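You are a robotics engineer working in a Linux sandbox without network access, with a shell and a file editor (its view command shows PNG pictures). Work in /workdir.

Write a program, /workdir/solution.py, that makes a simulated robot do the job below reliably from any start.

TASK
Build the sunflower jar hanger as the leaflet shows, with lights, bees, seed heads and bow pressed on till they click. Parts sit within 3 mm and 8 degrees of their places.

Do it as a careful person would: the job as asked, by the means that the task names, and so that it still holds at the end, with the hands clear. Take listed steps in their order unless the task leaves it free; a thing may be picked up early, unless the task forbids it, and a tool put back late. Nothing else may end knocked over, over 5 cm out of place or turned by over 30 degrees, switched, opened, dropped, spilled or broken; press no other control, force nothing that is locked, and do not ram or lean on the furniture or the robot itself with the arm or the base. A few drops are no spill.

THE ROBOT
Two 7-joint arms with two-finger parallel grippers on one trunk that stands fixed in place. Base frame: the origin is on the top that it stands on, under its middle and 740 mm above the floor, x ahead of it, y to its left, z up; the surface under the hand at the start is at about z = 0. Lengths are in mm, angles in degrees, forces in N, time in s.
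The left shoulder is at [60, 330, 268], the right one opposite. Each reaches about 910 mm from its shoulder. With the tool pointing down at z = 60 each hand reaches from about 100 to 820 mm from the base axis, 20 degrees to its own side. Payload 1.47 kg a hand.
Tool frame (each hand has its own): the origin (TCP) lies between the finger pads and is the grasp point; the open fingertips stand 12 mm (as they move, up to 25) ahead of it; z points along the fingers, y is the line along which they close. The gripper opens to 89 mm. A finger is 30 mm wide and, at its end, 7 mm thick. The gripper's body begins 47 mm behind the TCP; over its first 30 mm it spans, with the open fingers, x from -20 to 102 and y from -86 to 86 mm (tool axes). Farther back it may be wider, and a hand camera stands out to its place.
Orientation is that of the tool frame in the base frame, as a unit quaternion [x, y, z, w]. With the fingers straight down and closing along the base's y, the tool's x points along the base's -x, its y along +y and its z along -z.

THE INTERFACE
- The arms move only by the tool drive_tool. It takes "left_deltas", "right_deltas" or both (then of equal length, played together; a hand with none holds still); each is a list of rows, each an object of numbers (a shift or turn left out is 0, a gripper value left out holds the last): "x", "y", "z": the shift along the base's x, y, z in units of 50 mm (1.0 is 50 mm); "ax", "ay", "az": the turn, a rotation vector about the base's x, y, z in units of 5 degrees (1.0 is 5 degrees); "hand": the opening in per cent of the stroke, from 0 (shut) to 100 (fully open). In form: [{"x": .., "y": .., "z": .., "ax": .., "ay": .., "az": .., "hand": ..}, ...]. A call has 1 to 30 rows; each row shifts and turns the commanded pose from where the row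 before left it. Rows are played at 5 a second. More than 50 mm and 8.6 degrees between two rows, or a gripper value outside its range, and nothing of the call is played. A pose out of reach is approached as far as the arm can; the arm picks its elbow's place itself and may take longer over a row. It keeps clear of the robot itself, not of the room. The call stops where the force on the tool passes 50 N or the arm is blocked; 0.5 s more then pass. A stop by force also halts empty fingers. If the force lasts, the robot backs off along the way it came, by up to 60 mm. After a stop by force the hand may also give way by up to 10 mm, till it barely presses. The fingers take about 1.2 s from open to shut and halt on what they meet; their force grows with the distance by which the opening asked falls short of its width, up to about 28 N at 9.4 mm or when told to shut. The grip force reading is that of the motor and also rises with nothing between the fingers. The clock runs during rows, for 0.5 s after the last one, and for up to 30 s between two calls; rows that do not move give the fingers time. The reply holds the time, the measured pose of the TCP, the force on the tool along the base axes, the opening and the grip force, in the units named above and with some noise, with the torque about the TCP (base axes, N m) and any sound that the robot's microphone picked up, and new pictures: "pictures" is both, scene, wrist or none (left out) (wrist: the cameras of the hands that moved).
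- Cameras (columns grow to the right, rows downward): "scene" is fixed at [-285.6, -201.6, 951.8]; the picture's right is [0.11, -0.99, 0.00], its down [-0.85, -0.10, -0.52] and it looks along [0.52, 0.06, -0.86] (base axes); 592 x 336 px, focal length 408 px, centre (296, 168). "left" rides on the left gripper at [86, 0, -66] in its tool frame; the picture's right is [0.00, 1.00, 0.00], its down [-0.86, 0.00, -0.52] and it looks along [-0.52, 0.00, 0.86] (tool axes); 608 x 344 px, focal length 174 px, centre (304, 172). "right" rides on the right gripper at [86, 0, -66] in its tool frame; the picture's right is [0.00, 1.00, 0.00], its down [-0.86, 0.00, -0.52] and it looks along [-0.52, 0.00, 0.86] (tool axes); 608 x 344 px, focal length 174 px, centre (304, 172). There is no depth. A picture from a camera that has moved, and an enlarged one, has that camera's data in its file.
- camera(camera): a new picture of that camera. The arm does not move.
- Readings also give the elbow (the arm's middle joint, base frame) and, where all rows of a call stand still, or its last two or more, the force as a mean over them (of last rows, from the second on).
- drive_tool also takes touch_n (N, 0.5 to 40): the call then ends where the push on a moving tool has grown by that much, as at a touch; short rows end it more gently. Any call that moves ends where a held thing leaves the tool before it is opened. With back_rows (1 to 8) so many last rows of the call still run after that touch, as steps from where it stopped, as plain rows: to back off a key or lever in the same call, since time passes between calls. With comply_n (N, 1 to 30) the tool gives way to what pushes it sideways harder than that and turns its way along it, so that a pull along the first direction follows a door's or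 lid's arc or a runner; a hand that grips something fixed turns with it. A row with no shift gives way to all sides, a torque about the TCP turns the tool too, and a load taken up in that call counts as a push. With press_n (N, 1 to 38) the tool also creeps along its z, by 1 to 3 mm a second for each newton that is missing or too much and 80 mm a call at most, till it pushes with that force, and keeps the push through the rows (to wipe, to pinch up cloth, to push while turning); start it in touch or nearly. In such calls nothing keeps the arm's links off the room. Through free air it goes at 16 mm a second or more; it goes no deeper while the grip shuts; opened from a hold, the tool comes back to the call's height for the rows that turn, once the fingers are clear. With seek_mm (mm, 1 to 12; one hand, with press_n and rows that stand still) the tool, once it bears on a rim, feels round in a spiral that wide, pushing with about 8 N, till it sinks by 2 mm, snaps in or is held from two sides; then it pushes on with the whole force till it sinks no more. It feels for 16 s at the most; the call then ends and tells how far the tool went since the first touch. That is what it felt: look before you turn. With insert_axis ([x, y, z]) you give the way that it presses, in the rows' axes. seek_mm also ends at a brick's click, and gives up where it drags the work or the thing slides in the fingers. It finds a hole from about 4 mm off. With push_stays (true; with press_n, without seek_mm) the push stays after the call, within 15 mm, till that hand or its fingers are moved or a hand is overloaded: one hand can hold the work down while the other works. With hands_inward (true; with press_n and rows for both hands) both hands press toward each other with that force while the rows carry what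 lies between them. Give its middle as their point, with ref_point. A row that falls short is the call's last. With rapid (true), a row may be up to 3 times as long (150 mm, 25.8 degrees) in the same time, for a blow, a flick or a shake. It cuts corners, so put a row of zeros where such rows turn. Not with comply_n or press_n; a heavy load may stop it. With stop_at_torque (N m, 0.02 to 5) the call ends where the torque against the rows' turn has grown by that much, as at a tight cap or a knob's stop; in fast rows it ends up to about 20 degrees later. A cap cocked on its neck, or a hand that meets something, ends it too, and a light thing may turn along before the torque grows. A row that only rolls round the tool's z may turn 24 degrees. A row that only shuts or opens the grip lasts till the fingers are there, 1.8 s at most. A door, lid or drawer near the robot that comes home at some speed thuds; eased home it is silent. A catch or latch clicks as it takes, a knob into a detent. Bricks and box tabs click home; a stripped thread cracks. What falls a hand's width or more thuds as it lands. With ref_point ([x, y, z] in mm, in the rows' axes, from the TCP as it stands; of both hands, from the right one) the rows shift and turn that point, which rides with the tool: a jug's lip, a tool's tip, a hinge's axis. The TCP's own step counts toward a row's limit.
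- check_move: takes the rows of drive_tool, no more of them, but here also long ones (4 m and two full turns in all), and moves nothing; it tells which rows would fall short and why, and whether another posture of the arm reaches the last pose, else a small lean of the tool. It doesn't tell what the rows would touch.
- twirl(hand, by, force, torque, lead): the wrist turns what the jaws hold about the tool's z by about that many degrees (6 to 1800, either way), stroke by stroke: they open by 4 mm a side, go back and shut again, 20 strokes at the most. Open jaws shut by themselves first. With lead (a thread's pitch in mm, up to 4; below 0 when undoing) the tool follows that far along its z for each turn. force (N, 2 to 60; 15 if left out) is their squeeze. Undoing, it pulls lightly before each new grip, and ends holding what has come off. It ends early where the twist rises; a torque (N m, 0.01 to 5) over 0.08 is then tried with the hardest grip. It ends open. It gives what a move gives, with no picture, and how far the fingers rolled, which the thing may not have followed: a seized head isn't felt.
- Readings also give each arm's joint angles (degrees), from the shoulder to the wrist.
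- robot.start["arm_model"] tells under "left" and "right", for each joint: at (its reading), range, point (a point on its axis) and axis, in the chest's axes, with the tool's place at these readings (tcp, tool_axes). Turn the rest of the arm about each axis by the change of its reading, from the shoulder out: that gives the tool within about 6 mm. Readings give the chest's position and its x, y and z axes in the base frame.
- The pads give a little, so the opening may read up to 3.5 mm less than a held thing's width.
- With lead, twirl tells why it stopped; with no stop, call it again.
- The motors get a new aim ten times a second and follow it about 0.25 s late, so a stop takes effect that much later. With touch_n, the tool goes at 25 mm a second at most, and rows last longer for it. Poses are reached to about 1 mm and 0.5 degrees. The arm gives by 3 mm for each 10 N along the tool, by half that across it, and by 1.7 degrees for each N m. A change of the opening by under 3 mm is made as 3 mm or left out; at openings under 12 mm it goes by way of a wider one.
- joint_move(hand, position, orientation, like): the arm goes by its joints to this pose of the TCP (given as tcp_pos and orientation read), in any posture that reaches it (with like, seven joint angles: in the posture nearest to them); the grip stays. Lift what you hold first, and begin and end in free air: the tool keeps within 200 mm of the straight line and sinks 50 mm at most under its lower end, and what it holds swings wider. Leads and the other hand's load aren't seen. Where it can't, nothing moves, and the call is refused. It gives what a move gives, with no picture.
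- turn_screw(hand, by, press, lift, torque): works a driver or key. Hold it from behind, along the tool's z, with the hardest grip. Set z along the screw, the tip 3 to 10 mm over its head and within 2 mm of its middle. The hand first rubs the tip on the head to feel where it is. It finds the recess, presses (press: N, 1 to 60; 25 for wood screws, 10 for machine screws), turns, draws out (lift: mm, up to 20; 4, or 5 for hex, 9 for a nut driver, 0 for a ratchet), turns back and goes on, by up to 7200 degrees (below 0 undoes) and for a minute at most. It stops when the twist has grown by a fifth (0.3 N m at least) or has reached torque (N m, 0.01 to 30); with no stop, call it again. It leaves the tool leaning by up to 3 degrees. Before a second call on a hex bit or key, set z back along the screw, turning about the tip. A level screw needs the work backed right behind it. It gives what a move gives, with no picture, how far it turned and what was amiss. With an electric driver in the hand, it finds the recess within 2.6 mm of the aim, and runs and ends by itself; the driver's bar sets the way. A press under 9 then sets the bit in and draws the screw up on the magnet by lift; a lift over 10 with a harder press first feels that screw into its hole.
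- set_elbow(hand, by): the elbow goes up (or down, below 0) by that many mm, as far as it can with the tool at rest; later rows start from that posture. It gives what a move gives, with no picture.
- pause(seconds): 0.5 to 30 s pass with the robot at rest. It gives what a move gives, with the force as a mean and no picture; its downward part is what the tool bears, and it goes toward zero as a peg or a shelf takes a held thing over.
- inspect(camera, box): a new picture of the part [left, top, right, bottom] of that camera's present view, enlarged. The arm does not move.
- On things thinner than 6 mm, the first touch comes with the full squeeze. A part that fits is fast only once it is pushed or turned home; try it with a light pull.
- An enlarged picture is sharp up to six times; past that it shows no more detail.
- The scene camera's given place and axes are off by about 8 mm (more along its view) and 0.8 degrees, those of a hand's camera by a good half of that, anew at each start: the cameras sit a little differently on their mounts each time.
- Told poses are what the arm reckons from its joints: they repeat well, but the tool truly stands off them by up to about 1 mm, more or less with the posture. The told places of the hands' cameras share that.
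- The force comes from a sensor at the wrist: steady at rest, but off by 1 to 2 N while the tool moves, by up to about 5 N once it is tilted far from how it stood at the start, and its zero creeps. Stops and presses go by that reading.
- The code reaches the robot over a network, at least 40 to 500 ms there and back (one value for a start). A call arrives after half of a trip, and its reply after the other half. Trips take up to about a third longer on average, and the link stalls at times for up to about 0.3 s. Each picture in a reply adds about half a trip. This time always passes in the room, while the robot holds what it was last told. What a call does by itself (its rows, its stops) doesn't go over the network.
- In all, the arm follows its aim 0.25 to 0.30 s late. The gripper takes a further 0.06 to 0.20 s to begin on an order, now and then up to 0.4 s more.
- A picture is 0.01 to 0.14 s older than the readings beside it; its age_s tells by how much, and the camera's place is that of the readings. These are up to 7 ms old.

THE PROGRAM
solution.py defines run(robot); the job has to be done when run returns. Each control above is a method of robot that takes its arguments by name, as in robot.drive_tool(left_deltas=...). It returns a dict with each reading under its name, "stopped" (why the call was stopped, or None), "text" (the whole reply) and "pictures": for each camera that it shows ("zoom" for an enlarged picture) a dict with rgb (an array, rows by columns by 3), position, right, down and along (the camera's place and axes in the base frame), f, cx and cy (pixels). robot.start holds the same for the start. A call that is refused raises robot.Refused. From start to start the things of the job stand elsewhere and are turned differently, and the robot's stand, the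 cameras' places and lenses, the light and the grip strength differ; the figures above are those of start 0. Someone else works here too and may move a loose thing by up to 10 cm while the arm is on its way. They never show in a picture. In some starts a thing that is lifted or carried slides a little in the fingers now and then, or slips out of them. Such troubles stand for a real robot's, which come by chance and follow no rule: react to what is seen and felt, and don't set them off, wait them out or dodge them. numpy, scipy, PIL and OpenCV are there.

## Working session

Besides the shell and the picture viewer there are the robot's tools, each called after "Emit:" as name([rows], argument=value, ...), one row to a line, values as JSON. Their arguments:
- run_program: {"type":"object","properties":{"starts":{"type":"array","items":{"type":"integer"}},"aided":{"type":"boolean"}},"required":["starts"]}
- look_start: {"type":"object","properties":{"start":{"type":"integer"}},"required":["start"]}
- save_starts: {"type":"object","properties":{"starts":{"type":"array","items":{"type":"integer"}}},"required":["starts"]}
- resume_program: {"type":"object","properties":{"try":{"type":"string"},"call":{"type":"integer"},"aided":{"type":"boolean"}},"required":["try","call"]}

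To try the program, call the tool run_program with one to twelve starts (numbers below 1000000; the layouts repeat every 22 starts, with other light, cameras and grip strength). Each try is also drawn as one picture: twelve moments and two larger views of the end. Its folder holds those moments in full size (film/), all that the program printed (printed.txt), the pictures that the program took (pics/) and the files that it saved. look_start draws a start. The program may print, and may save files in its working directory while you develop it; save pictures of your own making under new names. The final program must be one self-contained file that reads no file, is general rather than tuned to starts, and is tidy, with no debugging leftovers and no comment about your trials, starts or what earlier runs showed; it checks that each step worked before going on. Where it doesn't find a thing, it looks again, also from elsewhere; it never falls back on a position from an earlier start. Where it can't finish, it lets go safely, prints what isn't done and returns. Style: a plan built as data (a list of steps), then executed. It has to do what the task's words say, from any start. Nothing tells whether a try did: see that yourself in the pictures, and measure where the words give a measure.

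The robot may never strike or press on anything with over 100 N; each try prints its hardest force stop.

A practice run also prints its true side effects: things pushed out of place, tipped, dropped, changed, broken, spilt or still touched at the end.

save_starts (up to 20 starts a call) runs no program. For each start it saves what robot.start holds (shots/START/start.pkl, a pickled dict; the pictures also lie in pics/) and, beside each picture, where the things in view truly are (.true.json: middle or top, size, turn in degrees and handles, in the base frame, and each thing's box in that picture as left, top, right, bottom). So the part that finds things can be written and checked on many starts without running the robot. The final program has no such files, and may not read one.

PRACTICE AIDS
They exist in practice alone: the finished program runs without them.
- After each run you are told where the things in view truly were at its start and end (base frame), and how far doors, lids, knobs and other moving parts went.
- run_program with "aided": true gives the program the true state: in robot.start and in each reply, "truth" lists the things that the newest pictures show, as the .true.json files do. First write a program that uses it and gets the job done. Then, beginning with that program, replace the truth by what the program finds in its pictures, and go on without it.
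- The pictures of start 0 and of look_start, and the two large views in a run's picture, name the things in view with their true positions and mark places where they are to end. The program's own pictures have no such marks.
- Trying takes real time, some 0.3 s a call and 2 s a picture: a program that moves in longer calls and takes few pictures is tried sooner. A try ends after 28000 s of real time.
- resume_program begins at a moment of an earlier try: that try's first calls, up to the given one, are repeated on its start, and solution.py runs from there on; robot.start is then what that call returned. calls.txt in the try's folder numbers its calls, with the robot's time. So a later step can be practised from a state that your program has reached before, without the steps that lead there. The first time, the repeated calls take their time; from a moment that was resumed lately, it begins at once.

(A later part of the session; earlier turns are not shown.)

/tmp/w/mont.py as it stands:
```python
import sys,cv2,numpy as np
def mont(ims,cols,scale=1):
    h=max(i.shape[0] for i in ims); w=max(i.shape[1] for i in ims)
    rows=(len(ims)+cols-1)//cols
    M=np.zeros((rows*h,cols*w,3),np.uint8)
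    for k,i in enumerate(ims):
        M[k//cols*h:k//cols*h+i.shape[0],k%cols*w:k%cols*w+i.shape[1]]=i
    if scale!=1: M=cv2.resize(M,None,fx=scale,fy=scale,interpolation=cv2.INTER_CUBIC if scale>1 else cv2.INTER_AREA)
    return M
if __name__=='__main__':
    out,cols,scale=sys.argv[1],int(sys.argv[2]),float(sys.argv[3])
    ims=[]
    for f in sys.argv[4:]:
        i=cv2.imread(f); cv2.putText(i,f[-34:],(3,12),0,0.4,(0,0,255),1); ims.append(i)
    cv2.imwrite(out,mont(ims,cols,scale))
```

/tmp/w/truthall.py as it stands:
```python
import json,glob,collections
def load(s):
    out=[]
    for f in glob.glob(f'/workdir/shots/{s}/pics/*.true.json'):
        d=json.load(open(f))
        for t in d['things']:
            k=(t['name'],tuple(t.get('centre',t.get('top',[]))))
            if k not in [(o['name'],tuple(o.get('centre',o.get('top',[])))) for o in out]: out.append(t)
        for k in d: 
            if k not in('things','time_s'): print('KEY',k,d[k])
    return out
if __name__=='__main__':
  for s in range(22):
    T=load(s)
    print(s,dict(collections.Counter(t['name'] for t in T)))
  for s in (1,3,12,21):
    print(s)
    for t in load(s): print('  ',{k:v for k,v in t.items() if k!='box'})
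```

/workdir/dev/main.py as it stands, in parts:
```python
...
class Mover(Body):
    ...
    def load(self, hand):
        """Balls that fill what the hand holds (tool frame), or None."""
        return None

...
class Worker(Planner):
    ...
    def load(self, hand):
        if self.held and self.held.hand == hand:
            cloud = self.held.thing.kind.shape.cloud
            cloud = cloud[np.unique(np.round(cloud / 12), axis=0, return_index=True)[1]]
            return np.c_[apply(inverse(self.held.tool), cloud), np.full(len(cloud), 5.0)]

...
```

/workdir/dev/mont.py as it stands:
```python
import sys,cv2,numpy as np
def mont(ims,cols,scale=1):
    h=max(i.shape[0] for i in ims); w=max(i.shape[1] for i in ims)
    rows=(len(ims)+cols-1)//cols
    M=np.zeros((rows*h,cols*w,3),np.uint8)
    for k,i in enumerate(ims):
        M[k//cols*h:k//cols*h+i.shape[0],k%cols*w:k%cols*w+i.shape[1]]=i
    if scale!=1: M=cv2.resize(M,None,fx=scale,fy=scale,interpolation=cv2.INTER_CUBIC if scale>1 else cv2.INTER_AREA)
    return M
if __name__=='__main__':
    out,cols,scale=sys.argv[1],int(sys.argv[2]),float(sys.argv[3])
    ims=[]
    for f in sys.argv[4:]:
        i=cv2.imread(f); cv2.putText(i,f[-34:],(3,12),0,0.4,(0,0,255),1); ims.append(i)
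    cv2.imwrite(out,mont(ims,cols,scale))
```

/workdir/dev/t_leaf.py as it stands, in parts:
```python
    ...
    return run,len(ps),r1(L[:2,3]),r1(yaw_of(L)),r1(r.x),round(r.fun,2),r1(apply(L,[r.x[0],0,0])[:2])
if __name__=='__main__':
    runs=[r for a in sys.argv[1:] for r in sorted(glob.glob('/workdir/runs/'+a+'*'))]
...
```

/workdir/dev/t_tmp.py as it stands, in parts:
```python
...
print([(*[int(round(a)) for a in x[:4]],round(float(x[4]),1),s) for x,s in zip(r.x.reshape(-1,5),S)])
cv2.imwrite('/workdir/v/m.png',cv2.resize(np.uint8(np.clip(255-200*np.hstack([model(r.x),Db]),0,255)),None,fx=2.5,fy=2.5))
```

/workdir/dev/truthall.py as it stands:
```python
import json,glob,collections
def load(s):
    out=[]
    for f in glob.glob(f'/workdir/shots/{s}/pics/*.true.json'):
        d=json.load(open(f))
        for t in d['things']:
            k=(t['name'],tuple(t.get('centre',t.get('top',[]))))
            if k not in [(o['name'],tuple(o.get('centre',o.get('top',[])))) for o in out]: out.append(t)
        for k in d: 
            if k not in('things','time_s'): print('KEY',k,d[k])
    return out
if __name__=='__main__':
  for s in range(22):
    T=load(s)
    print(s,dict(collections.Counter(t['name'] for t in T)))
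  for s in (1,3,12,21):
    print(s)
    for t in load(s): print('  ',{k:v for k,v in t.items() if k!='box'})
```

Emit:
run_program(starts=[110,111,112,113,114,115,116,117,118,119,120,121])

```text
start 110: the program ran to its end; ended at 1538 s after 1194 calls; force stops 0; side effects: none; picture: runs/048_start110/film.png
truly, at the start (base frame, mm): jar shaped board middle [281.0, -212.0, 27.0], turned -131.0 degrees; wooden leaf middle [533.0, -471.0, 5.0], turned -169.0 degrees; wooden leaf middle [519.0, -592.0, 5.0], turned 46.0 degrees; wooden leaf middle [729.0, -403.0, 5.0], turned 49.0 degrees; large orange petal ring middle [420.0, -420.0, 6.0], turned 91.0 degrees; large yellow petal ring middle [837.0, -364.0, 6.0], turned 106.0 degrees; small orange petal ring middle [762.0, -477.0, 6.0], turned -149.0 degrees; small yellow petal ring middle [510.0, -254.0, 6.0], turned -154.0 degrees; raffia band middle [252.0, -22.0, 6.0], turned -49.0 degrees; welcome plate middle [86.0, -62.0, 5.0], turned -7.0 degrees; peg light middle [137.0, -111.0, 6.0], turned 123.0 degrees; peg light middle [-75.0, 36.0, 6.0], turned 163.0 degrees; peg light middle [32.0, 195.0, 6.0], turned 167.0 degrees; peg light middle [367.0, 41.0, 6.0], turned 39.0 degrees; peg light middle [445.0, -48.0, 6.0], turned 132.0 degrees; resin bee middle [255.0, 130.0, 7.0], turned -83.0 degrees
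truly, at the end (base frame, mm): jar shaped board middle [313.0, -215.0, 27.0], turned -130.0 degrees; wooden leaf middle [312.0, -316.0, 17.0], turned -110.0 degrees; wooden leaf middle [241.0, -210.0, 17.0], turned -116.0 degrees; wooden leaf middle [244.0, -331.0, 17.0], turned 112.0 degrees; large orange petal ring middle [334.0, -247.0, 28.0], turned 102.0 degrees; large yellow petal ring middle [333.0, -247.0, 40.0], turned 37.0 degrees; small orange petal ring middle [225.0, -270.0, 28.0], turned 101.0 degrees; small yellow petal ring middle [225.0, -270.0, 40.0], turned 165.0 degrees; raffia band middle [398.0, -116.0, 18.0], turned -130.0 degrees; welcome plate middle [321.0, -125.0, 17.0], turned -40.0 degrees; peg light middle [407.0, -234.0, 21.0], turned 66.0 degrees; peg light middle [194.0, -220.0, 21.0], turned 33.0 degrees; peg light middle [257.0, -148.0, 21.0], turned 4.0 degrees; peg light middle [280.0, -377.0, 21.0], turned -27.0 degrees; peg light middle [353.0, -308.0, 21.0], turned 63.0 degrees; resin bee middle [291.0, -179.0, 20.0], turned 49.0 degrees
light 5: the right arm was stopped on its way: it fell short
The jar hanger is built.

start 111: the program ran to its end; ended at 1489 s after 1113 calls; force stops 0; side effects: none; picture: runs/048_start111/film.png
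truly, at the start (base frame, mm): jar shaped board middle [287.0, -195.0, 27.0], turned -94.0 degrees; wooden leaf middle [579.0, -492.0, 5.0], turned 87.0 degrees; wooden leaf middle [360.0, -567.0, 5.0], turned 175.0 degrees; wooden leaf middle [607.0, -681.0, 5.0], turned -30.0 degrees; large orange petal ring middle [190.0, -546.0, 6.0], turned -101.0 degrees; large yellow petal ring middle [470.0, -547.0, 6.0], turned -93.0 degrees; small orange petal ring middle [327.0, -694.0, 6.0], turned 91.0 degrees; small yellow petal ring middle [679.0, -507.0, 6.0], turned 163.0 degrees; raffia band middle [266.0, 64.0, 6.0], turned -93.0 degrees; welcome plate middle [457.0, 156.0, 5.0], turned -179.0 degrees; peg light middle [453.0, 276.0, 6.0], turned 34.0 degrees; peg light middle [209.0, 100.0, 6.0], turned 100.0 degrees; peg light middle [524.0, 230.0, 6.0], turned 59.0 degrees; peg light middle [573.0, 127.0, 6.0], turned 148.0 degrees; peg light middle [317.0, 209.0, 6.0], turned 116.0 degrees; resin bee middle [578.0, 215.0, 7.0], turned -160.0 degrees
truly, at the end (base frame, mm): jar shaped board middle [305.0, -195.0, 27.0], turned -91.0 degrees; wooden leaf middle [326.0, -329.0, 17.0], turned 152.0 degrees; wooden leaf middle [368.0, -273.0, 17.0], turned -71.0 degrees; wooden leaf middle [246.0, -238.0, 17.0], turned -76.0 degrees; large orange petal ring middle [341.0, -207.0, 28.0], turned -12.0 degrees; large yellow petal ring middle [340.0, -207.0, 40.0], turned -52.0 degrees; small orange petal ring middle [272.0, -294.0, 28.0], turned -165.0 degrees; small yellow petal ring middle [272.0, -294.0, 40.0], turned 25.0 degrees; raffia band middle [306.0, -65.0, 18.0], turned -91.0 degrees; welcome plate middle [253.0, -121.0, 17.0], turned -1.0 degrees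; peg light middle [389.0, -150.0, 21.0], turned -136.0 degrees; peg light middle [383.0, -341.0, 21.0], turned 14.0 degrees; peg light middle [216.0, -276.0, 21.0], turned 15.0 degrees; peg light middle [219.0, -180.0, 21.0], turned -47.0 degrees; peg light middle [395.0, -242.0, 21.0], turned -15.0 degrees; resin bee middle [227.0, -338.0, 20.0], turned 90.0 degrees
welcome plate: the fingers didn't close on the plate
welcome plate: the plate isn't where it was
The jar hanger is built.

start 112: the program ran to its end; ended at 1511 s after 1107 calls; force stops 0; side effects: none; picture: runs/048_start112/film.png
truly, at the start (base frame, mm): jar shaped board middle [339.0, -184.0, 27.0], turned -90.0 degrees; wooden leaf middle [355.0, -460.0, 5.0], turned 11.0 degrees; wooden leaf middle [157.0, -212.0, 5.0], turned 59.0 degrees; wooden leaf middle [311.0, -530.0, 5.0], turned -27.0 degrees; large orange petal ring middle [547.0, -711.0, 6.0], turned -100.0 degrees; large yellow petal ring middle [480.0, -472.0, 6.0], turned -69.0 degrees; small orange petal ring middle [397.0, -713.0, 6.0], turned -106.0 degrees; small yellow petal ring middle [584.0, -525.0, 6.0], turned -174.0 degrees; raffia band middle [380.0, 30.0, 6.0], turned -82.0 degrees; welcome plate middle [214.0, 142.0, 5.0], turned -14.0 degrees; peg light middle [232.0, 127.0, 15.0], turned -61.0 degrees; peg light middle [665.0, 105.0, 6.0], turned 22.0 degrees; peg light middle [522.0, 74.0, 6.0], turned -68.0 degrees; peg light middle [430.0, 361.0, 6.0], turned 170.0 degrees; peg light middle [491.0, -52.0, 6.0], turned 44.0 degrees; resin bee middle [541.0, 128.0, 7.0], turned 65.0 degrees
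truly, at the end (base frame, mm): jar shaped board middle [338.0, -184.0, 27.0], turned -93.0 degrees; wooden leaf middle [399.0, -264.0, 17.0], turned 107.0 degrees; wooden leaf middle [278.0, -225.0, 17.0], turned -77.0 degrees; wooden leaf middle [354.0, -318.0, 17.0], turned -30.0 degrees; large orange petal ring middle [374.0, -196.0, 28.0], turned -66.0 degrees; large yellow petal ring middle [373.0, -196.0, 40.0], turned -54.0 degrees; small orange petal ring middle [302.0, -282.0, 28.0], turned -39.0 degrees; small yellow petal ring middle [302.0, -281.0, 40.0], turned -157.0 degrees; raffia band middle [344.0, -54.0, 18.0], turned -93.0 degrees; welcome plate middle [289.0, -108.0, 17.0], turned -3.0 degrees; peg light middle [411.0, -332.0, 21.0], turned 177.0 degrees; peg light middle [246.0, -261.0, 21.0], turned 44.0 degrees; peg light middle [427.0, -233.0, 21.0], turned -154.0 degrees; peg light middle [253.0, -165.0, 21.0], turned -76.0 degrees; resin bee middle [298.0, -169.0, 20.0], turned 87.0 degrees; resin bee middle [355.0, -124.0, 20.0], turned 87.0 degrees
light 3: the part slipped out of the fingers
light 3: the part slipped out of the fingers
small orange ring: the part slipped out of the fingers
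The jar hanger is built.

start 113: the program ran to its end; ended at 1572 s after 1162 calls; force stops 1, the hardest at 50 N; side effects: none; picture: runs/048_start113/film.png
truly, at the start (base frame, mm): jar shaped board middle [364.0, -181.0, 27.0], turned -45.0 degrees; wooden leaf middle [693.0, -409.0, 5.0], turned -96.0 degrees; wooden leaf middle [572.0, -181.0, 5.0], turned 157.0 degrees; wooden leaf middle [731.0, -509.0, 5.0], turned -155.0 degrees; large orange petal ring middle [525.0, -368.0, 6.0], turned -34.0 degrees; large yellow petal ring middle [782.0, -282.0, 6.0], turned -161.0 degrees; small orange petal ring middle [533.0, -560.0, 6.0], turned 41.0 degrees; small yellow petal ring middle [850.0, -440.0, 6.0], turned -124.0 degrees; raffia band middle [208.0, -25.0, 6.0], turned -47.0 degrees; welcome plate middle [103.0, -105.0, 5.0], turned 40.0 degrees; peg light middle [301.0, 158.0, 6.0], turned 45.0 degrees; peg light middle [124.0, 34.0, 6.0], turned -91.0 degrees; peg light middle [208.0, 134.0, 6.0], turned -167.0 degrees; peg light middle [467.0, -32.0, 6.0], turned 53.0 degrees; peg light middle [417.0, 8.0, 6.0], turned -176.0 degrees; resin bee middle [184.0, 189.0, 7.0], turned 149.0 degrees
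truly, at the end (base frame, mm): jar shaped board middle [363.0, -184.0, 27.0], turned -45.0 degrees; wooden leaf middle [472.0, -264.0, 17.0], turned 17.0 degrees; wooden leaf middle [462.0, -194.0, 17.0], turned 155.0 degrees; wooden leaf middle [352.0, -255.0, 17.0], turned 150.0 degrees; large orange petal ring middle [397.0, -167.0, 28.0], turned -45.0 degrees; large yellow petal ring middle [396.0, -167.0, 40.0], turned -84.0 degrees; small orange petal ring middle [410.0, -277.0, 28.0], turned 83.0 degrees; small yellow petal ring middle [410.0, -277.0, 40.0], turned -6.0 degrees; raffia band middle [272.0, -92.0, 18.0], turned -45.0 degrees; welcome plate middle [275.0, -169.0, 17.0], turned 44.0 degrees; peg light middle [390.0, -92.0, 21.0], turned -150.0 degrees; peg light middle [291.0, -234.0, 21.0], turned 31.0 degrees; peg light middle [357.0, -304.0, 21.0], turned 1.0 degrees; peg light middle [459.0, -152.0, 21.0], turned -62.0 degrees; resin bee middle [330.0, -131.0, 20.0], turned 135.0 degrees; resin bee middle [409.0, -339.0, 20.0], turned 135.0 degrees
bee 2: the bee isn't where it was
bee 3: the fingers didn't close on the bee
bee 3: the bee isn't where it was
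The jar hanger is built.

start 114: the program ran to its end; ended at 1483 s after 1175 calls; force stops 0; side effects: none; picture: runs/048_start114/film.png
truly, at the start (base frame, mm): jar shaped board middle [377.0, -175.0, 27.0], turned -45.0 degrees; wooden leaf middle [616.0, -260.0, 5.0], turned 86.0 degrees; wooden leaf middle [583.0, -530.0, 5.0], turned 62.0 degrees; wooden leaf middle [361.0, -401.0, 5.0], turned 152.0 degrees; large orange petal ring middle [433.0, -528.0, 6.0], turned 65.0 degrees; large yellow petal ring middle [834.0, -352.0, 6.0], turned -130.0 degrees; small orange petal ring middle [664.0, -439.0, 6.0], turned 43.0 degrees; small yellow petal ring middle [683.0, -326.0, 6.0], turned 130.0 degrees; raffia band middle [217.0, -305.0, 6.0], turned -115.0 degrees; welcome plate middle [-74.0, 101.0, 5.0], turned -55.0 degrees; peg light middle [353.0, 34.0, 6.0], turned -19.0 degrees; peg light middle [292.0, 151.0, 6.0], turned -157.0 degrees; peg light middle [43.0, 78.0, 6.0], turned -161.0 degrees; peg light middle [310.0, 73.0, 6.0], turned 127.0 degrees; peg light middle [425.0, -11.0, 6.0], turned 40.0 degrees; resin bee middle [273.0, 25.0, 7.0], turned -77.0 degrees
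truly, at the end (base frame, mm): jar shaped board middle [382.0, -177.0, 27.0], turned -45.0 degrees; wooden leaf middle [482.0, -188.0, 17.0], turned 154.0 degrees; wooden leaf middle [371.0, -248.0, 17.0], turned 150.0 degrees; wooden leaf middle [491.0, -257.0, 17.0], turned -162.0 degrees; large orange petal ring middle [416.0, -160.0, 28.0], turned 109.0 degrees; large yellow petal ring middle [416.0, -160.0, 40.0], turned -109.0 degrees; small orange petal ring middle [429.0, -270.0, 28.0], turned 83.0 degrees; small yellow petal ring middle [429.0, -270.0, 40.0], turned -7.0 degrees; raffia band middle [292.0, -85.0, 18.0], turned -45.0 degrees; welcome plate middle [294.0, -162.0, 17.0], turned 45.0 degrees; peg light middle [311.0, -227.0, 21.0], turned 91.0 degrees; peg light middle [541.0, -225.0, 21.0], turned -151.0 degrees; peg light middle [376.0, -297.0, 21.0], turned 90.0 degrees; peg light middle [409.0, -85.0, 21.0], turned 29.0 degrees; resin bee middle [350.0, -124.0, 20.0], turned 135.0 degrees; resin bee middle [345.0, -196.0, 20.0], turned 135.0 degrees
bee 1: the part slipped out of the fingers
light 3: there is no free way for the right arm
The jar hanger is built.

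start 115: the program ran to its end; ended at 1481 s after 1057 calls; force stops 0; side effects: none; picture: runs/048_start115/film.png
truly, at the start (base frame, mm): jar shaped board middle [362.0, -189.0, 27.0], turned -90.0 degrees; wooden leaf middle [140.0, -206.0, 5.0], turned 6.0 degrees; large orange petal ring middle [257.0, -552.0, 6.0], turned -7.0 degrees; large yellow petal ring middle [631.0, -593.0, 6.0], turned 133.0 degrees; small orange petal ring middle [353.0, -715.0, 6.0], turned -84.0 degrees; small yellow petal ring middle [431.0, -440.0, 6.0], turned -30.0 degrees; raffia band middle [437.0, 28.0, 6.0], turned -94.0 degrees; welcome plate middle [280.0, 340.0, 5.0], turned 134.0 degrees; peg light middle [451.0, 262.0, 6.0], turned -21.0 degrees; peg light middle [197.0, 237.0, 6.0], turned 65.0 degrees; peg light middle [128.0, 30.0, 6.0], turned -147.0 degrees; peg light middle [621.0, 69.0, 6.0], turned 6.0 degrees; peg light middle [506.0, 166.0, 6.0], turned 120.0 degrees; resin bee middle [433.0, 131.0, 7.0], turned 76.0 degrees; resin bee middle [405.0, 358.0, 7.0], turned 0.0 degrees; resin bee middle [324.0, 55.0, 7.0], turned 18.0 degrees
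truly, at the end (base frame, mm): jar shaped board middle [361.0, -190.0, 27.0], turned -91.0 degrees; wooden leaf middle [383.0, -324.0, 17.0], turned -28.0 degrees; wooden leaf middle [425.0, -268.0, 17.0], turned -71.0 degrees; wooden leaf middle [303.0, -234.0, 17.0], turned -75.0 degrees; large orange petal ring middle [398.0, -202.0, 28.0], turned -64.0 degrees; large yellow petal ring middle [398.0, -202.0, 40.0], turned -180.0 degrees; small orange petal ring middle [329.0, -290.0, 28.0], turned -13.0 degrees; small yellow petal ring middle [329.0, -290.0, 40.0], turned 0.0 degrees; raffia band middle [363.0, -60.0, 18.0], turned -91.0 degrees; welcome plate middle [310.0, -117.0, 17.0], turned -1.0 degrees; peg light middle [452.0, -237.0, 21.0], turned 164.0 degrees; peg light middle [273.0, -271.0, 21.0], turned 17.0 degrees; peg light middle [440.0, -336.0, 21.0], turned -166.0 degrees; peg light middle [446.0, -144.0, 21.0], turned -134.0 degrees; resin bee middle [284.0, -333.0, 20.0], turned 90.0 degrees; resin bee middle [322.0, -177.0, 20.0], turned 89.0 degrees
raffia band: the fingers can't get down beside the band
raffia band: the band isn't where it was
bee 2: the fingers can't get down beside the bee
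The jar hanger is built.

start 116: the program ran to its end; ended at 1339 s after 1041 calls; force stops 0; side effects: none; picture: runs/048_start116/film.png
truly, at the start (base frame, mm): jar shaped board middle [361.0, -200.0, 27.0], turned -91.0 degrees; wooden leaf middle [200.0, -271.0, 5.0], turned 79.0 degrees; wooden leaf middle [119.0, -437.0, 5.0], turned -4.0 degrees; wooden leaf middle [386.0, -447.0, 5.0], turned -72.0 degrees; large orange petal ring middle [294.0, -537.0, 6.0], turned -92.0 degrees; large yellow petal ring middle [410.0, -559.0, 6.0], turned -117.0 degrees; small orange petal ring middle [309.0, -677.0, 6.0], turned -16.0 degrees; small yellow petal ring middle [549.0, -496.0, 6.0], turned -87.0 degrees; raffia band middle [325.0, 13.0, 6.0], turned -92.0 degrees; welcome plate middle [556.0, 77.0, 5.0], turned -101.0 degrees; peg light middle [557.0, 84.0, 15.0], turned 45.0 degrees; peg light middle [433.0, 19.0, 6.0], turned 133.0 degrees; peg light middle [171.0, -68.0, 6.0], turned -180.0 degrees; peg light middle [506.0, 91.0, 6.0], turned 117.0 degrees; peg light middle [451.0, 236.0, 6.0], turned 74.0 degrees; resin bee middle [478.0, 30.0, 7.0], turned -96.0 degrees
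truly, at the end (base frame, mm): jar shaped board middle [361.0, -200.0, 27.0], turned -90.0 degrees; wooden leaf middle [382.0, -334.0, 17.0], turned 152.0 degrees; wooden leaf middle [302.0, -243.0, 17.0], turned 105.0 degrees; wooden leaf middle [425.0, -278.0, 17.0], turned -70.0 degrees; large orange petal ring middle [397.0, -212.0, 28.0], turned 14.0 degrees; large yellow petal ring middle [397.0, -212.0, 40.0], turned -77.0 degrees; small orange petal ring middle [328.0, -300.0, 28.0], turned 38.0 degrees; small yellow petal ring middle [328.0, -299.0, 40.0], turned -52.0 degrees; raffia band middle [362.0, -70.0, 18.0], turned -90.0 degrees; welcome plate middle [309.0, -127.0, 17.0], turned 0.0 degrees; peg light middle [445.0, -154.0, 21.0], turned 84.0 degrees; peg light middle [440.0, -346.0, 21.0], turned 15.0 degrees; peg light middle [272.0, -281.0, 21.0], turned 45.0 degrees; peg light middle [275.0, -185.0, 21.0], turned 16.0 degrees; resin bee middle [375.0, -140.0, 20.0], turned 90.0 degrees; resin bee middle [284.0, -343.0, 20.0], turned 90.0 degrees
The jar hanger is built.

start 117: the program ran to its end; ended at 1640 s after 1068 calls; force stops 0; side effects: none; picture: runs/048_start117/film.png
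truly, at the start (base frame, mm): jar shaped board middle [348.0, -193.0, 27.0], turned -90.0 degrees; wooden leaf middle [176.0, -316.0, 5.0], turned -76.0 degrees; wooden leaf middle [386.0, -551.0, 5.0], turned 100.0 degrees; wooden leaf middle [411.0, -424.0, 5.0], turned -92.0 degrees; large orange petal ring middle [290.0, -471.0, 6.0], turned 23.0 degrees; large yellow petal ring middle [591.0, -596.0, 6.0], turned 55.0 degrees; small orange petal ring middle [465.0, -516.0, 6.0], turned 174.0 degrees; small yellow petal ring middle [484.0, -421.0, 6.0], turned -86.0 degrees; raffia band middle [505.0, 77.0, 6.0], turned 92.0 degrees; welcome plate middle [512.0, 279.0, 5.0], turned -17.0 degrees; peg light middle [516.0, 278.0, 15.0], turned -108.0 degrees; peg light middle [451.0, 165.0, 6.0], turned 115.0 degrees; peg light middle [489.0, -42.0, 6.0], turned -42.0 degrees; peg light middle [107.0, 35.0, 6.0], turned 104.0 degrees; peg light middle [179.0, -14.0, 6.0], turned 46.0 degrees; resin bee middle [319.0, 292.0, 7.0], turned 121.0 degrees
truly, at the end (base frame, mm): jar shaped board middle [348.0, -202.0, 27.0], turned -88.0 degrees; wooden leaf middle [375.0, -334.0, 17.0], turned 154.0 degrees; wooden leaf middle [291.0, -247.0, 17.0], turned 107.0 degrees; wooden leaf middle [415.0, -277.0, 17.0], turned -68.0 degrees; large orange petal ring middle [384.0, -212.0, 28.0], turned 68.0 degrees; large yellow petal ring middle [384.0, -212.0, 40.0], turned 105.0 degrees; small orange petal ring middle [319.0, -302.0, 28.0], turned -165.0 degrees; small yellow petal ring middle [319.0, -302.0, 40.0], turned -75.0 degrees; raffia band middle [343.0, -73.0, 18.0], turned 92.0 degrees; welcome plate middle [293.0, -131.0, 17.0], turned 2.0 degrees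; peg light middle [430.0, -153.0, 21.0], turned 63.0 degrees; peg light middle [440.0, -244.0, 21.0], turned 171.0 degrees; peg light middle [432.0, -345.0, 21.0], turned -164.0 degrees; peg light middle [262.0, -286.0, 21.0], turned 61.0 degrees; peg light middle [261.0, -190.0, 21.0], turned 50.0 degrees; resin bee middle [307.0, -191.0, 20.0], turned 92.0 degrees
The jar hanger is built.

start 118: the program ran to its end; ended at 1325 s after 1098 calls; force stops 0; side effects: none; picture: runs/048_start118/film.png
truly, at the start (base frame, mm): jar shaped board middle [322.0, -145.0, 27.0], turned -177.0 degrees; wooden leaf middle [279.0, -312.0, 5.0], turned 21.0 degrees; wooden leaf middle [445.0, -340.0, 5.0], turned -173.0 degrees; large orange petal ring middle [343.0, -429.0, 6.0], turned -86.0 degrees; large yellow petal ring middle [347.0, -702.0, 6.0], turned -177.0 degrees; small orange petal ring middle [482.0, -657.0, 6.0], turned 69.0 degrees; small yellow petal ring middle [482.0, -503.0, 6.0], turned 61.0 degrees; raffia band middle [376.0, 29.0, 6.0], turned -85.0 degrees; welcome plate middle [299.0, 117.0, 5.0], turned 9.0 degrees; peg light middle [461.0, 195.0, 6.0], turned 151.0 degrees; peg light middle [636.0, 60.0, 6.0], turned 8.0 degrees; peg light middle [482.0, 120.0, 6.0], turned 166.0 degrees; peg light middle [303.0, 174.0, 6.0], turned 87.0 degrees; peg light middle [215.0, 110.0, 6.0], turned -164.0 degrees; resin bee middle [587.0, 104.0, 7.0], turned 62.0 degrees; resin bee middle [593.0, 245.0, 7.0], turned -125.0 degrees
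truly, at the end (base frame, mm): jar shaped board middle [320.0, -144.0, 27.0], turned -177.0 degrees; wooden leaf middle [274.0, -89.0, 17.0], turned 19.0 degrees; wooden leaf middle [247.0, -212.0, 17.0], turned 23.0 degrees; wooden leaf middle [189.0, -173.0, 17.0], turned 65.0 degrees; large orange petal ring middle [311.0, -181.0, 28.0], turned -46.0 degrees; large yellow petal ring middle [311.0, -181.0, 40.0], turned -87.0 degrees; small orange petal ring middle [220.0, -118.0, 28.0], turned 158.0 degrees; small yellow petal ring middle [220.0, -118.0, 40.0], turned 145.0 degrees; raffia band middle [450.0, -136.0, 18.0], turned -177.0 degrees; welcome plate middle [390.0, -87.0, 17.0], turned -90.0 degrees; peg light middle [280.0, -238.0, 21.0], turned -164.0 degrees; peg light middle [234.0, -61.0, 21.0], turned -162.0 degrees; peg light middle [372.0, -225.0, 21.0], turned 50.0 degrees; peg light middle [180.0, -232.0, 21.0], turned 168.0 degrees; peg light middle [330.0, -57.0, 21.0], turned -102.0 degrees; resin bee middle [331.0, -104.0, 20.0], turned 3.0 degrees
bee 1: the part slipped out of the fingers
light 2: the light or the board has shifted
light 2: the light or the board has shifted
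The jar hanger is built.

start 119: the program ran to its end; ended at 1243 s after 1011 calls; force stops 0; side effects: none; picture: runs/048_start119/film.png
truly, at the start (base frame, mm): jar shaped board middle [384.0, -215.0, 27.0], turned -81.0 degrees; wooden leaf middle [298.0, -611.0, 5.0], turned 147.0 degrees; wooden leaf middle [518.0, -537.0, 5.0], turned -19.0 degrees; large orange petal ring middle [251.0, -755.0, 6.0], turned 25.0 degrees; large yellow petal ring middle [222.0, -482.0, 6.0], turned -67.0 degrees; small orange petal ring middle [623.0, -672.0, 6.0], turned 179.0 degrees; small yellow petal ring middle [602.0, -492.0, 6.0], turned -175.0 degrees; raffia band middle [289.0, 21.0, 6.0], turned -97.0 degrees; welcome plate middle [299.0, 93.0, 5.0], turned 5.0 degrees; peg light middle [182.0, 102.0, 6.0], turned -137.0 degrees; peg light middle [229.0, 139.0, 6.0], turned -145.0 degrees; peg light middle [287.0, 323.0, 6.0], turned -134.0 degrees; peg light middle [218.0, -102.0, 6.0], turned 135.0 degrees; peg light middle [419.0, 31.0, 6.0], turned 40.0 degrees; resin bee middle [552.0, 88.0, 7.0], turned 60.0 degrees; resin bee middle [463.0, 118.0, 7.0], turned 102.0 degrees
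truly, at the end (base frame, mm): jar shaped board middle [385.0, -216.0, 27.0], turned -82.0 degrees; wooden leaf middle [334.0, -268.0, 17.0], turned 113.0 degrees; wooden leaf middle [460.0, -283.0, 17.0], turned 118.0 degrees; wooden leaf middle [427.0, -345.0, 17.0], turned -19.0 degrees; large orange petal ring middle [423.0, -222.0, 28.0], turned 73.0 degrees; large yellow petal ring middle [422.0, -222.0, 40.0], turned -42.0 degrees; small orange petal ring middle [368.0, -319.0, 28.0], turned -159.0 degrees; small yellow petal ring middle [368.0, -319.0, 40.0], turned -171.0 degrees; raffia band middle [366.0, -87.0, 18.0], turned -82.0 degrees; welcome plate middle [323.0, -151.0, 17.0], turned 8.0 degrees; peg light middle [482.0, -247.0, 21.0], turned 54.0 degrees; peg light middle [486.0, -348.0, 21.0], turned -126.0 degrees; peg light middle [298.0, -214.0, 21.0], turned -97.0 degrees; peg light middle [310.0, -309.0, 21.0], turned 44.0 degrees; peg light middle [461.0, -157.0, 21.0], turned -68.0 degrees; resin bee middle [390.0, -154.0, 20.0], turned 98.0 degrees
leaf 2: the fingers didn't close on the leaf
leaf 2: the leaf isn't where it was
The jar hanger is built.

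start 120: the program ran to its end; ended at 1431 s after 1036 calls; force stops 0; side effects: none; picture: runs/048_start120/film.png
truly, at the start (base frame, mm): jar shaped board middle [279.0, -208.0, 27.0], turned -95.0 degrees; wooden leaf middle [474.0, -338.0, 5.0], turned 71.0 degrees; wooden leaf middle [550.0, -650.0, 5.0], turned 123.0 degrees; wooden leaf middle [448.0, -175.0, 5.0], turned -57.0 degrees; large orange petal ring middle [176.0, -742.0, 6.0], turned 121.0 degrees; large yellow petal ring middle [424.0, -530.0, 6.0], turned 83.0 degrees; small orange petal ring middle [362.0, -628.0, 6.0], turned -89.0 degrees; small yellow petal ring middle [361.0, -761.0, 6.0], turned -174.0 degrees; raffia band middle [250.0, 38.0, 6.0], turned -72.0 degrees; welcome plate middle [493.0, 296.0, 5.0], turned -14.0 degrees; peg light middle [453.0, 315.0, 6.0], turned -176.0 degrees; peg light middle [450.0, 161.0, 6.0], turned 92.0 degrees; peg light middle [388.0, 325.0, 6.0], turned -150.0 degrees; peg light middle [200.0, 57.0, 6.0], turned 93.0 degrees; peg light middle [215.0, 292.0, 6.0], turned 41.0 degrees; resin bee middle [215.0, 174.0, 7.0], turned -87.0 degrees
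truly, at the end (base frame, mm): jar shaped board middle [308.0, -189.0, 27.0], turned -95.0 degrees; wooden leaf middle [365.0, -272.0, 17.0], turned 105.0 degrees; wooden leaf middle [246.0, -227.0, 17.0], turned 101.0 degrees; wooden leaf middle [319.0, -324.0, 17.0], turned -33.0 degrees; large orange petal ring middle [342.0, -203.0, 28.0], turned -146.0 degrees; large yellow petal ring middle [342.0, -203.0, 40.0], turned 124.0 degrees; small orange petal ring middle [268.0, -286.0, 28.0], turned -18.0 degrees; small yellow petal ring middle [268.0, -285.0, 40.0], turned -82.0 degrees; raffia band middle [318.0, -59.0, 18.0], turned -95.0 degrees; welcome plate middle [261.0, -112.0, 17.0], turned -5.0 degrees; peg light middle [395.0, -242.0, 21.0], turned -49.0 degrees; peg light middle [395.0, -150.0, 21.0], turned 41.0 degrees; peg light middle [213.0, -263.0, 21.0], turned -80.0 degrees; peg light middle [375.0, -341.0, 21.0], turned 75.0 degrees; peg light middle [223.0, -167.0, 21.0], turned -48.0 degrees; resin bee middle [220.0, -326.0, 20.0], turned 85.0 degrees
The jar hanger is built.

start 121: the program ran to its end; ended at 1487 s after 1075 calls; force stops 0; side effects: none; picture: runs/048_start121/film.png
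truly, at the start (base frame, mm): jar shaped board middle [285.0, -238.0, 27.0], turned -89.0 degrees; wooden leaf middle [233.0, -515.0, 5.0], turned 75.0 degrees; wooden leaf middle [298.0, -616.0, 5.0], turned -70.0 degrees; wooden leaf middle [440.0, -181.0, 5.0], turned -73.0 degrees; small orange petal ring middle [396.0, -624.0, 6.0], turned -104.0 degrees; small yellow petal ring middle [504.0, -603.0, 6.0], turned 45.0 degrees; raffia band middle [260.0, -26.0, 6.0], turned -96.0 degrees; welcome plate middle [223.0, 52.0, 5.0], turned -22.0 degrees; peg light middle [147.0, 241.0, 6.0], turned 109.0 degrees; peg light middle [386.0, 197.0, 6.0], turned -155.0 degrees; peg light middle [223.0, 248.0, 6.0], turned 64.0 degrees; peg light middle [502.0, 76.0, 6.0], turned 8.0 degrees; peg light middle [399.0, 133.0, 6.0], turned 177.0 degrees; resin bee middle [470.0, 228.0, 7.0], turned 48.0 degrees; resin bee middle [452.0, 140.0, 7.0], turned 126.0 degrees; resin bee middle [128.0, 29.0, 7.0], turned 130.0 degrees
truly, at the end (base frame, mm): jar shaped board middle [301.0, -226.0, 27.0], turned -92.0 degrees; wooden leaf middle [241.0, -267.0, 17.0], turned -77.0 degrees; wooden leaf middle [318.0, -360.0, 17.0], turned -30.0 degrees; wooden leaf middle [362.0, -306.0, 17.0], turned 108.0 degrees; large orange petal ring middle [337.0, -238.0, 28.0], turned 34.0 degrees; large yellow petal ring middle [336.0, -238.0, 40.0], turned -79.0 degrees; small orange petal ring middle [265.0, -324.0, 28.0], turned -41.0 degrees; small yellow petal ring middle [265.0, -324.0, 40.0], turned 126.0 degrees; raffia band middle [307.0, -96.0, 18.0], turned -92.0 degrees; welcome plate middle [252.0, -151.0, 17.0], turned -2.0 degrees; peg light middle [374.0, -374.0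, 21.0], turned -165.0 degrees; peg light middle [390.0, -275.0, 21.0], turned 40.0 degrees; peg light middle [215.0, -207.0, 21.0], turned -47.0 degrees; peg light middle [209.0, -303.0, 21.0], turned -48.0 degrees; peg light middle [387.0, -183.0, 21.0], turned -15.0 degrees; resin bee middle [219.0, -366.0, 20.0], turned 89.0 degrees
The jar hanger is built.
```

```bash
cd /workdir; ls runs/048_start110 runs/048_start110/film; ls runs/048_start110/pics | wc -l; ls runs/048_start110/pics | tail -24 | tr '\n' ' '; tail -30 runs/048_start110/calls.txt | cut -c1-100; grep -n -i "force\|stopp" runs/048_start113/calls.txt | head
```

```text
runs/048_start110:
calls.txt
film
film.png
pics
printed.txt
solution.py

runs/048_start110/film:
00_0s.png
01_48s.png
02_100s.png
03_158s.png
04_242s.png
05_373s.png
06_513s.png
07_705s.png
08_871s.png
09_1078s.png
10_1263s.png
11_1538s.png
700
950_left.json 950_left.png 951_zoom.json 951_zoom.png 963_left.json 963_left.png 964_zoom.json 964_zoom.png 965_zoom.json 965_zoom.png 976_right.json 976_right.png 977_zoom.json 977_zoom.png 987_right.json 987_right.png 988_zoom.json 988_zoom.png 989_zoom.json 989_zoom.png 995_right.json 995_right.png 996_zoom.json 996_zoom.png 1141 1509.9 s drive_tool
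1142 1511.7 s drive_tool
1143 1512.8 s pause
1144 1512.8 s camera
1145 1513.0 s inspect
1146 1513.2 s inspect
1147 1515.3 s joint_move
1148 1517.6 s joint_move
1149 1518.8 s drive_tool
1150 1519.9 s pause
1151 1520.0 s camera
1152 1520.3 s inspect
1153 1520.5 s inspect
1154 1520.7 s inspect
1155 1520.9 s inspect
1156 1521.0 s inspect
1157 1521.2 s inspect
1158 1521.4 s inspect
1159 1521.6 s inspect
1160 1521.8 s inspect
1161 1522.0 s inspect
1162 1522.2 s inspect
1163 1522.4 s inspect
1164 1522.5 s inspect
1165 1529.7 s joint_move
1166 1531.7 s joint_move
1167 1533.0 s joint_move
1168 1534.5 s drive_tool
1169 1536.1 s drive_tool
1170 1537.6 s drive_tool
```

View /workdir/runs/048_start113/film.png

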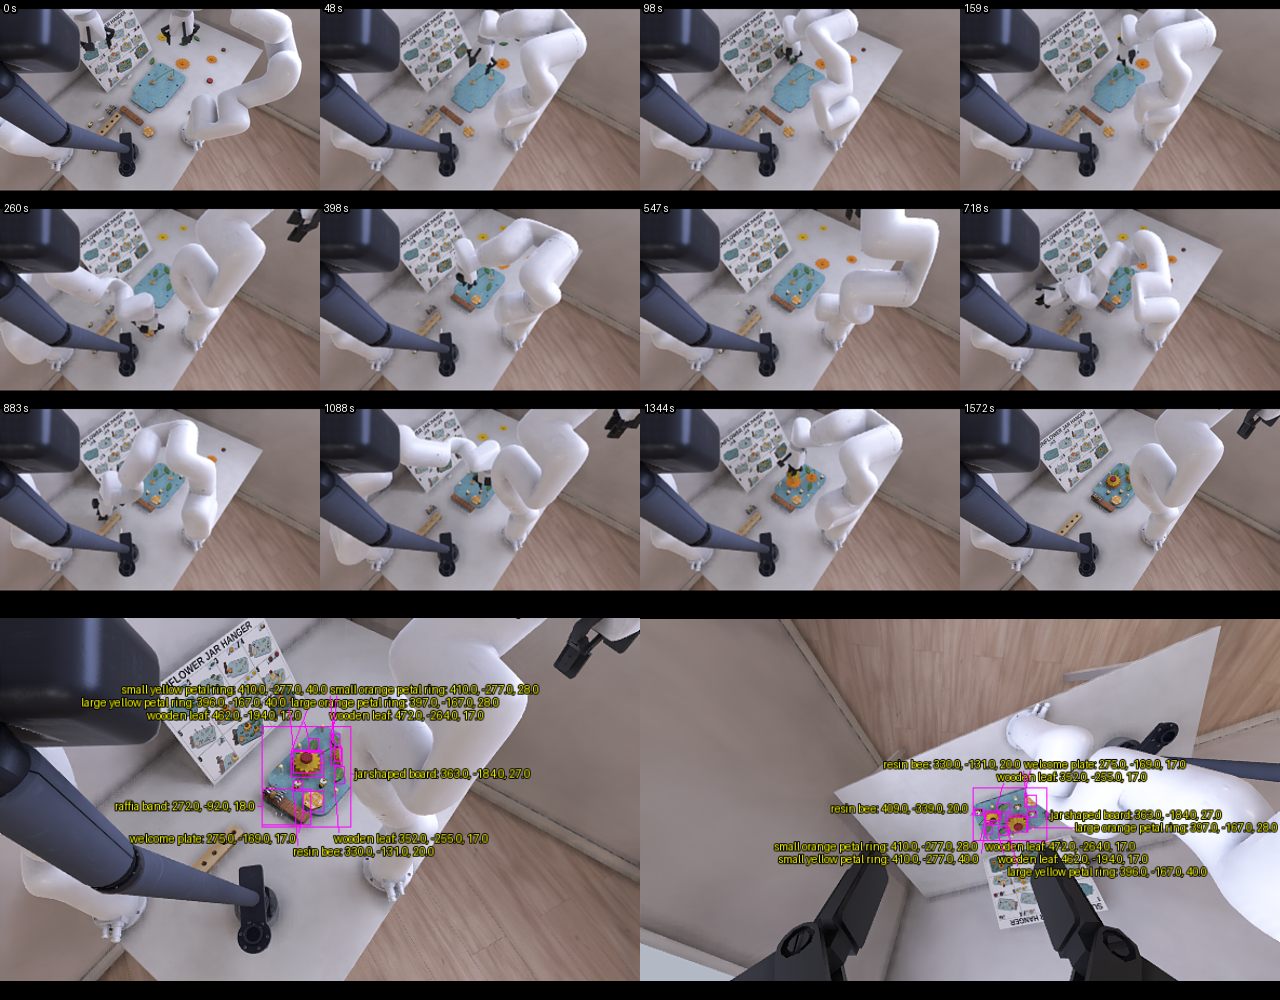

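```bash
cd /workdir/dev; cat > ends.py <<'E'
"the last survey of each run, cropped to the board"
from kit import *
import json
def last(run):
    fs=sorted(glob.glob(run+'/pics/*.png'),key=lambda f:int(os.path.basename(f).split('_')[0]))
    groups=[]
    for f in fs:
        if 'zoom' in f and groups: groups[-1].append(f)
        else: groups.append([f])
    g=[g for g in groups if len(g)>6][-1]; J=[json.load(open(f[:-3]+'json')) for f in g]; k=4
    key=lambda j,*n:next(j[a] for a in n if a in j)
    W=cv2.resize(cv2.imread(g[0]),None,fx=k,fy=k,interpolation=cv2.INTER_CUBIC); c=np.array([J[0]['cx'],J[0]['cy']])*k; f0=J[0]['f']*k
    for f,j in zip(g[1:],J[1:]):
        s=f0/j['f']; M=np.c_[s*np.eye(2),c-.5-s*(np.array([j['cx'],j['cy']])-.5)]; im=cv2.imread(f)
        cv2.copyTo(cv2.warpAffine(im,M,W.shape[1::-1],flags=cv2.INTER_CUBIC,borderMode=cv2.BORDER_REPLICATE),cv2.warpAffine(np.ones(im.shape[:2],np.uint8),M,W.shape[1::-1],flags=cv2.INTER_NEAREST),W)
    return W,c,J[0],os.path.basename(g[0]),int(os.path.basename(fs[-1]).split('_')[0])
if __name__=='__main__':
    ims=[]
    for run in sys.argv[1:]:
        W,c,j,n,m=last(run); x,y=np.int32(c); im=cv2.resize(W[y-360:y+360,x-360:x+360],None,fx=.88,fy=.88,interpolation=cv2.INTER_AREA)
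        cv2.putText(im,f'{run[-8:]} {n} of {m}',(4,20),0,.6,(0,0,255),2); ims.append(im)
    cv2.imwrite('/workdir/v/m.png',mont(ims,3))
E
cat ../runs/048_start110/pics/950_left.json | cut -c1-600; python3 ends.py ../runs/048_start11[0-5]; cp ../v/m.png ../v/e1.png;  python3 ends.py ../runs/048_start11[6-9] ../runs/048_start12*; cp ../v/m.png ../v/e2.png
```

```text
{"position": [109.0, -198.9, 110.8], "right": [0.189, 0.982, -0.0058], "down": [0.8363, -0.1578, 0.5251], "along": [0.5148, -0.1041, -0.851], "f": 174.2, "cx": 304.0, "cy": 172.0, "age_s": 0.041}
```

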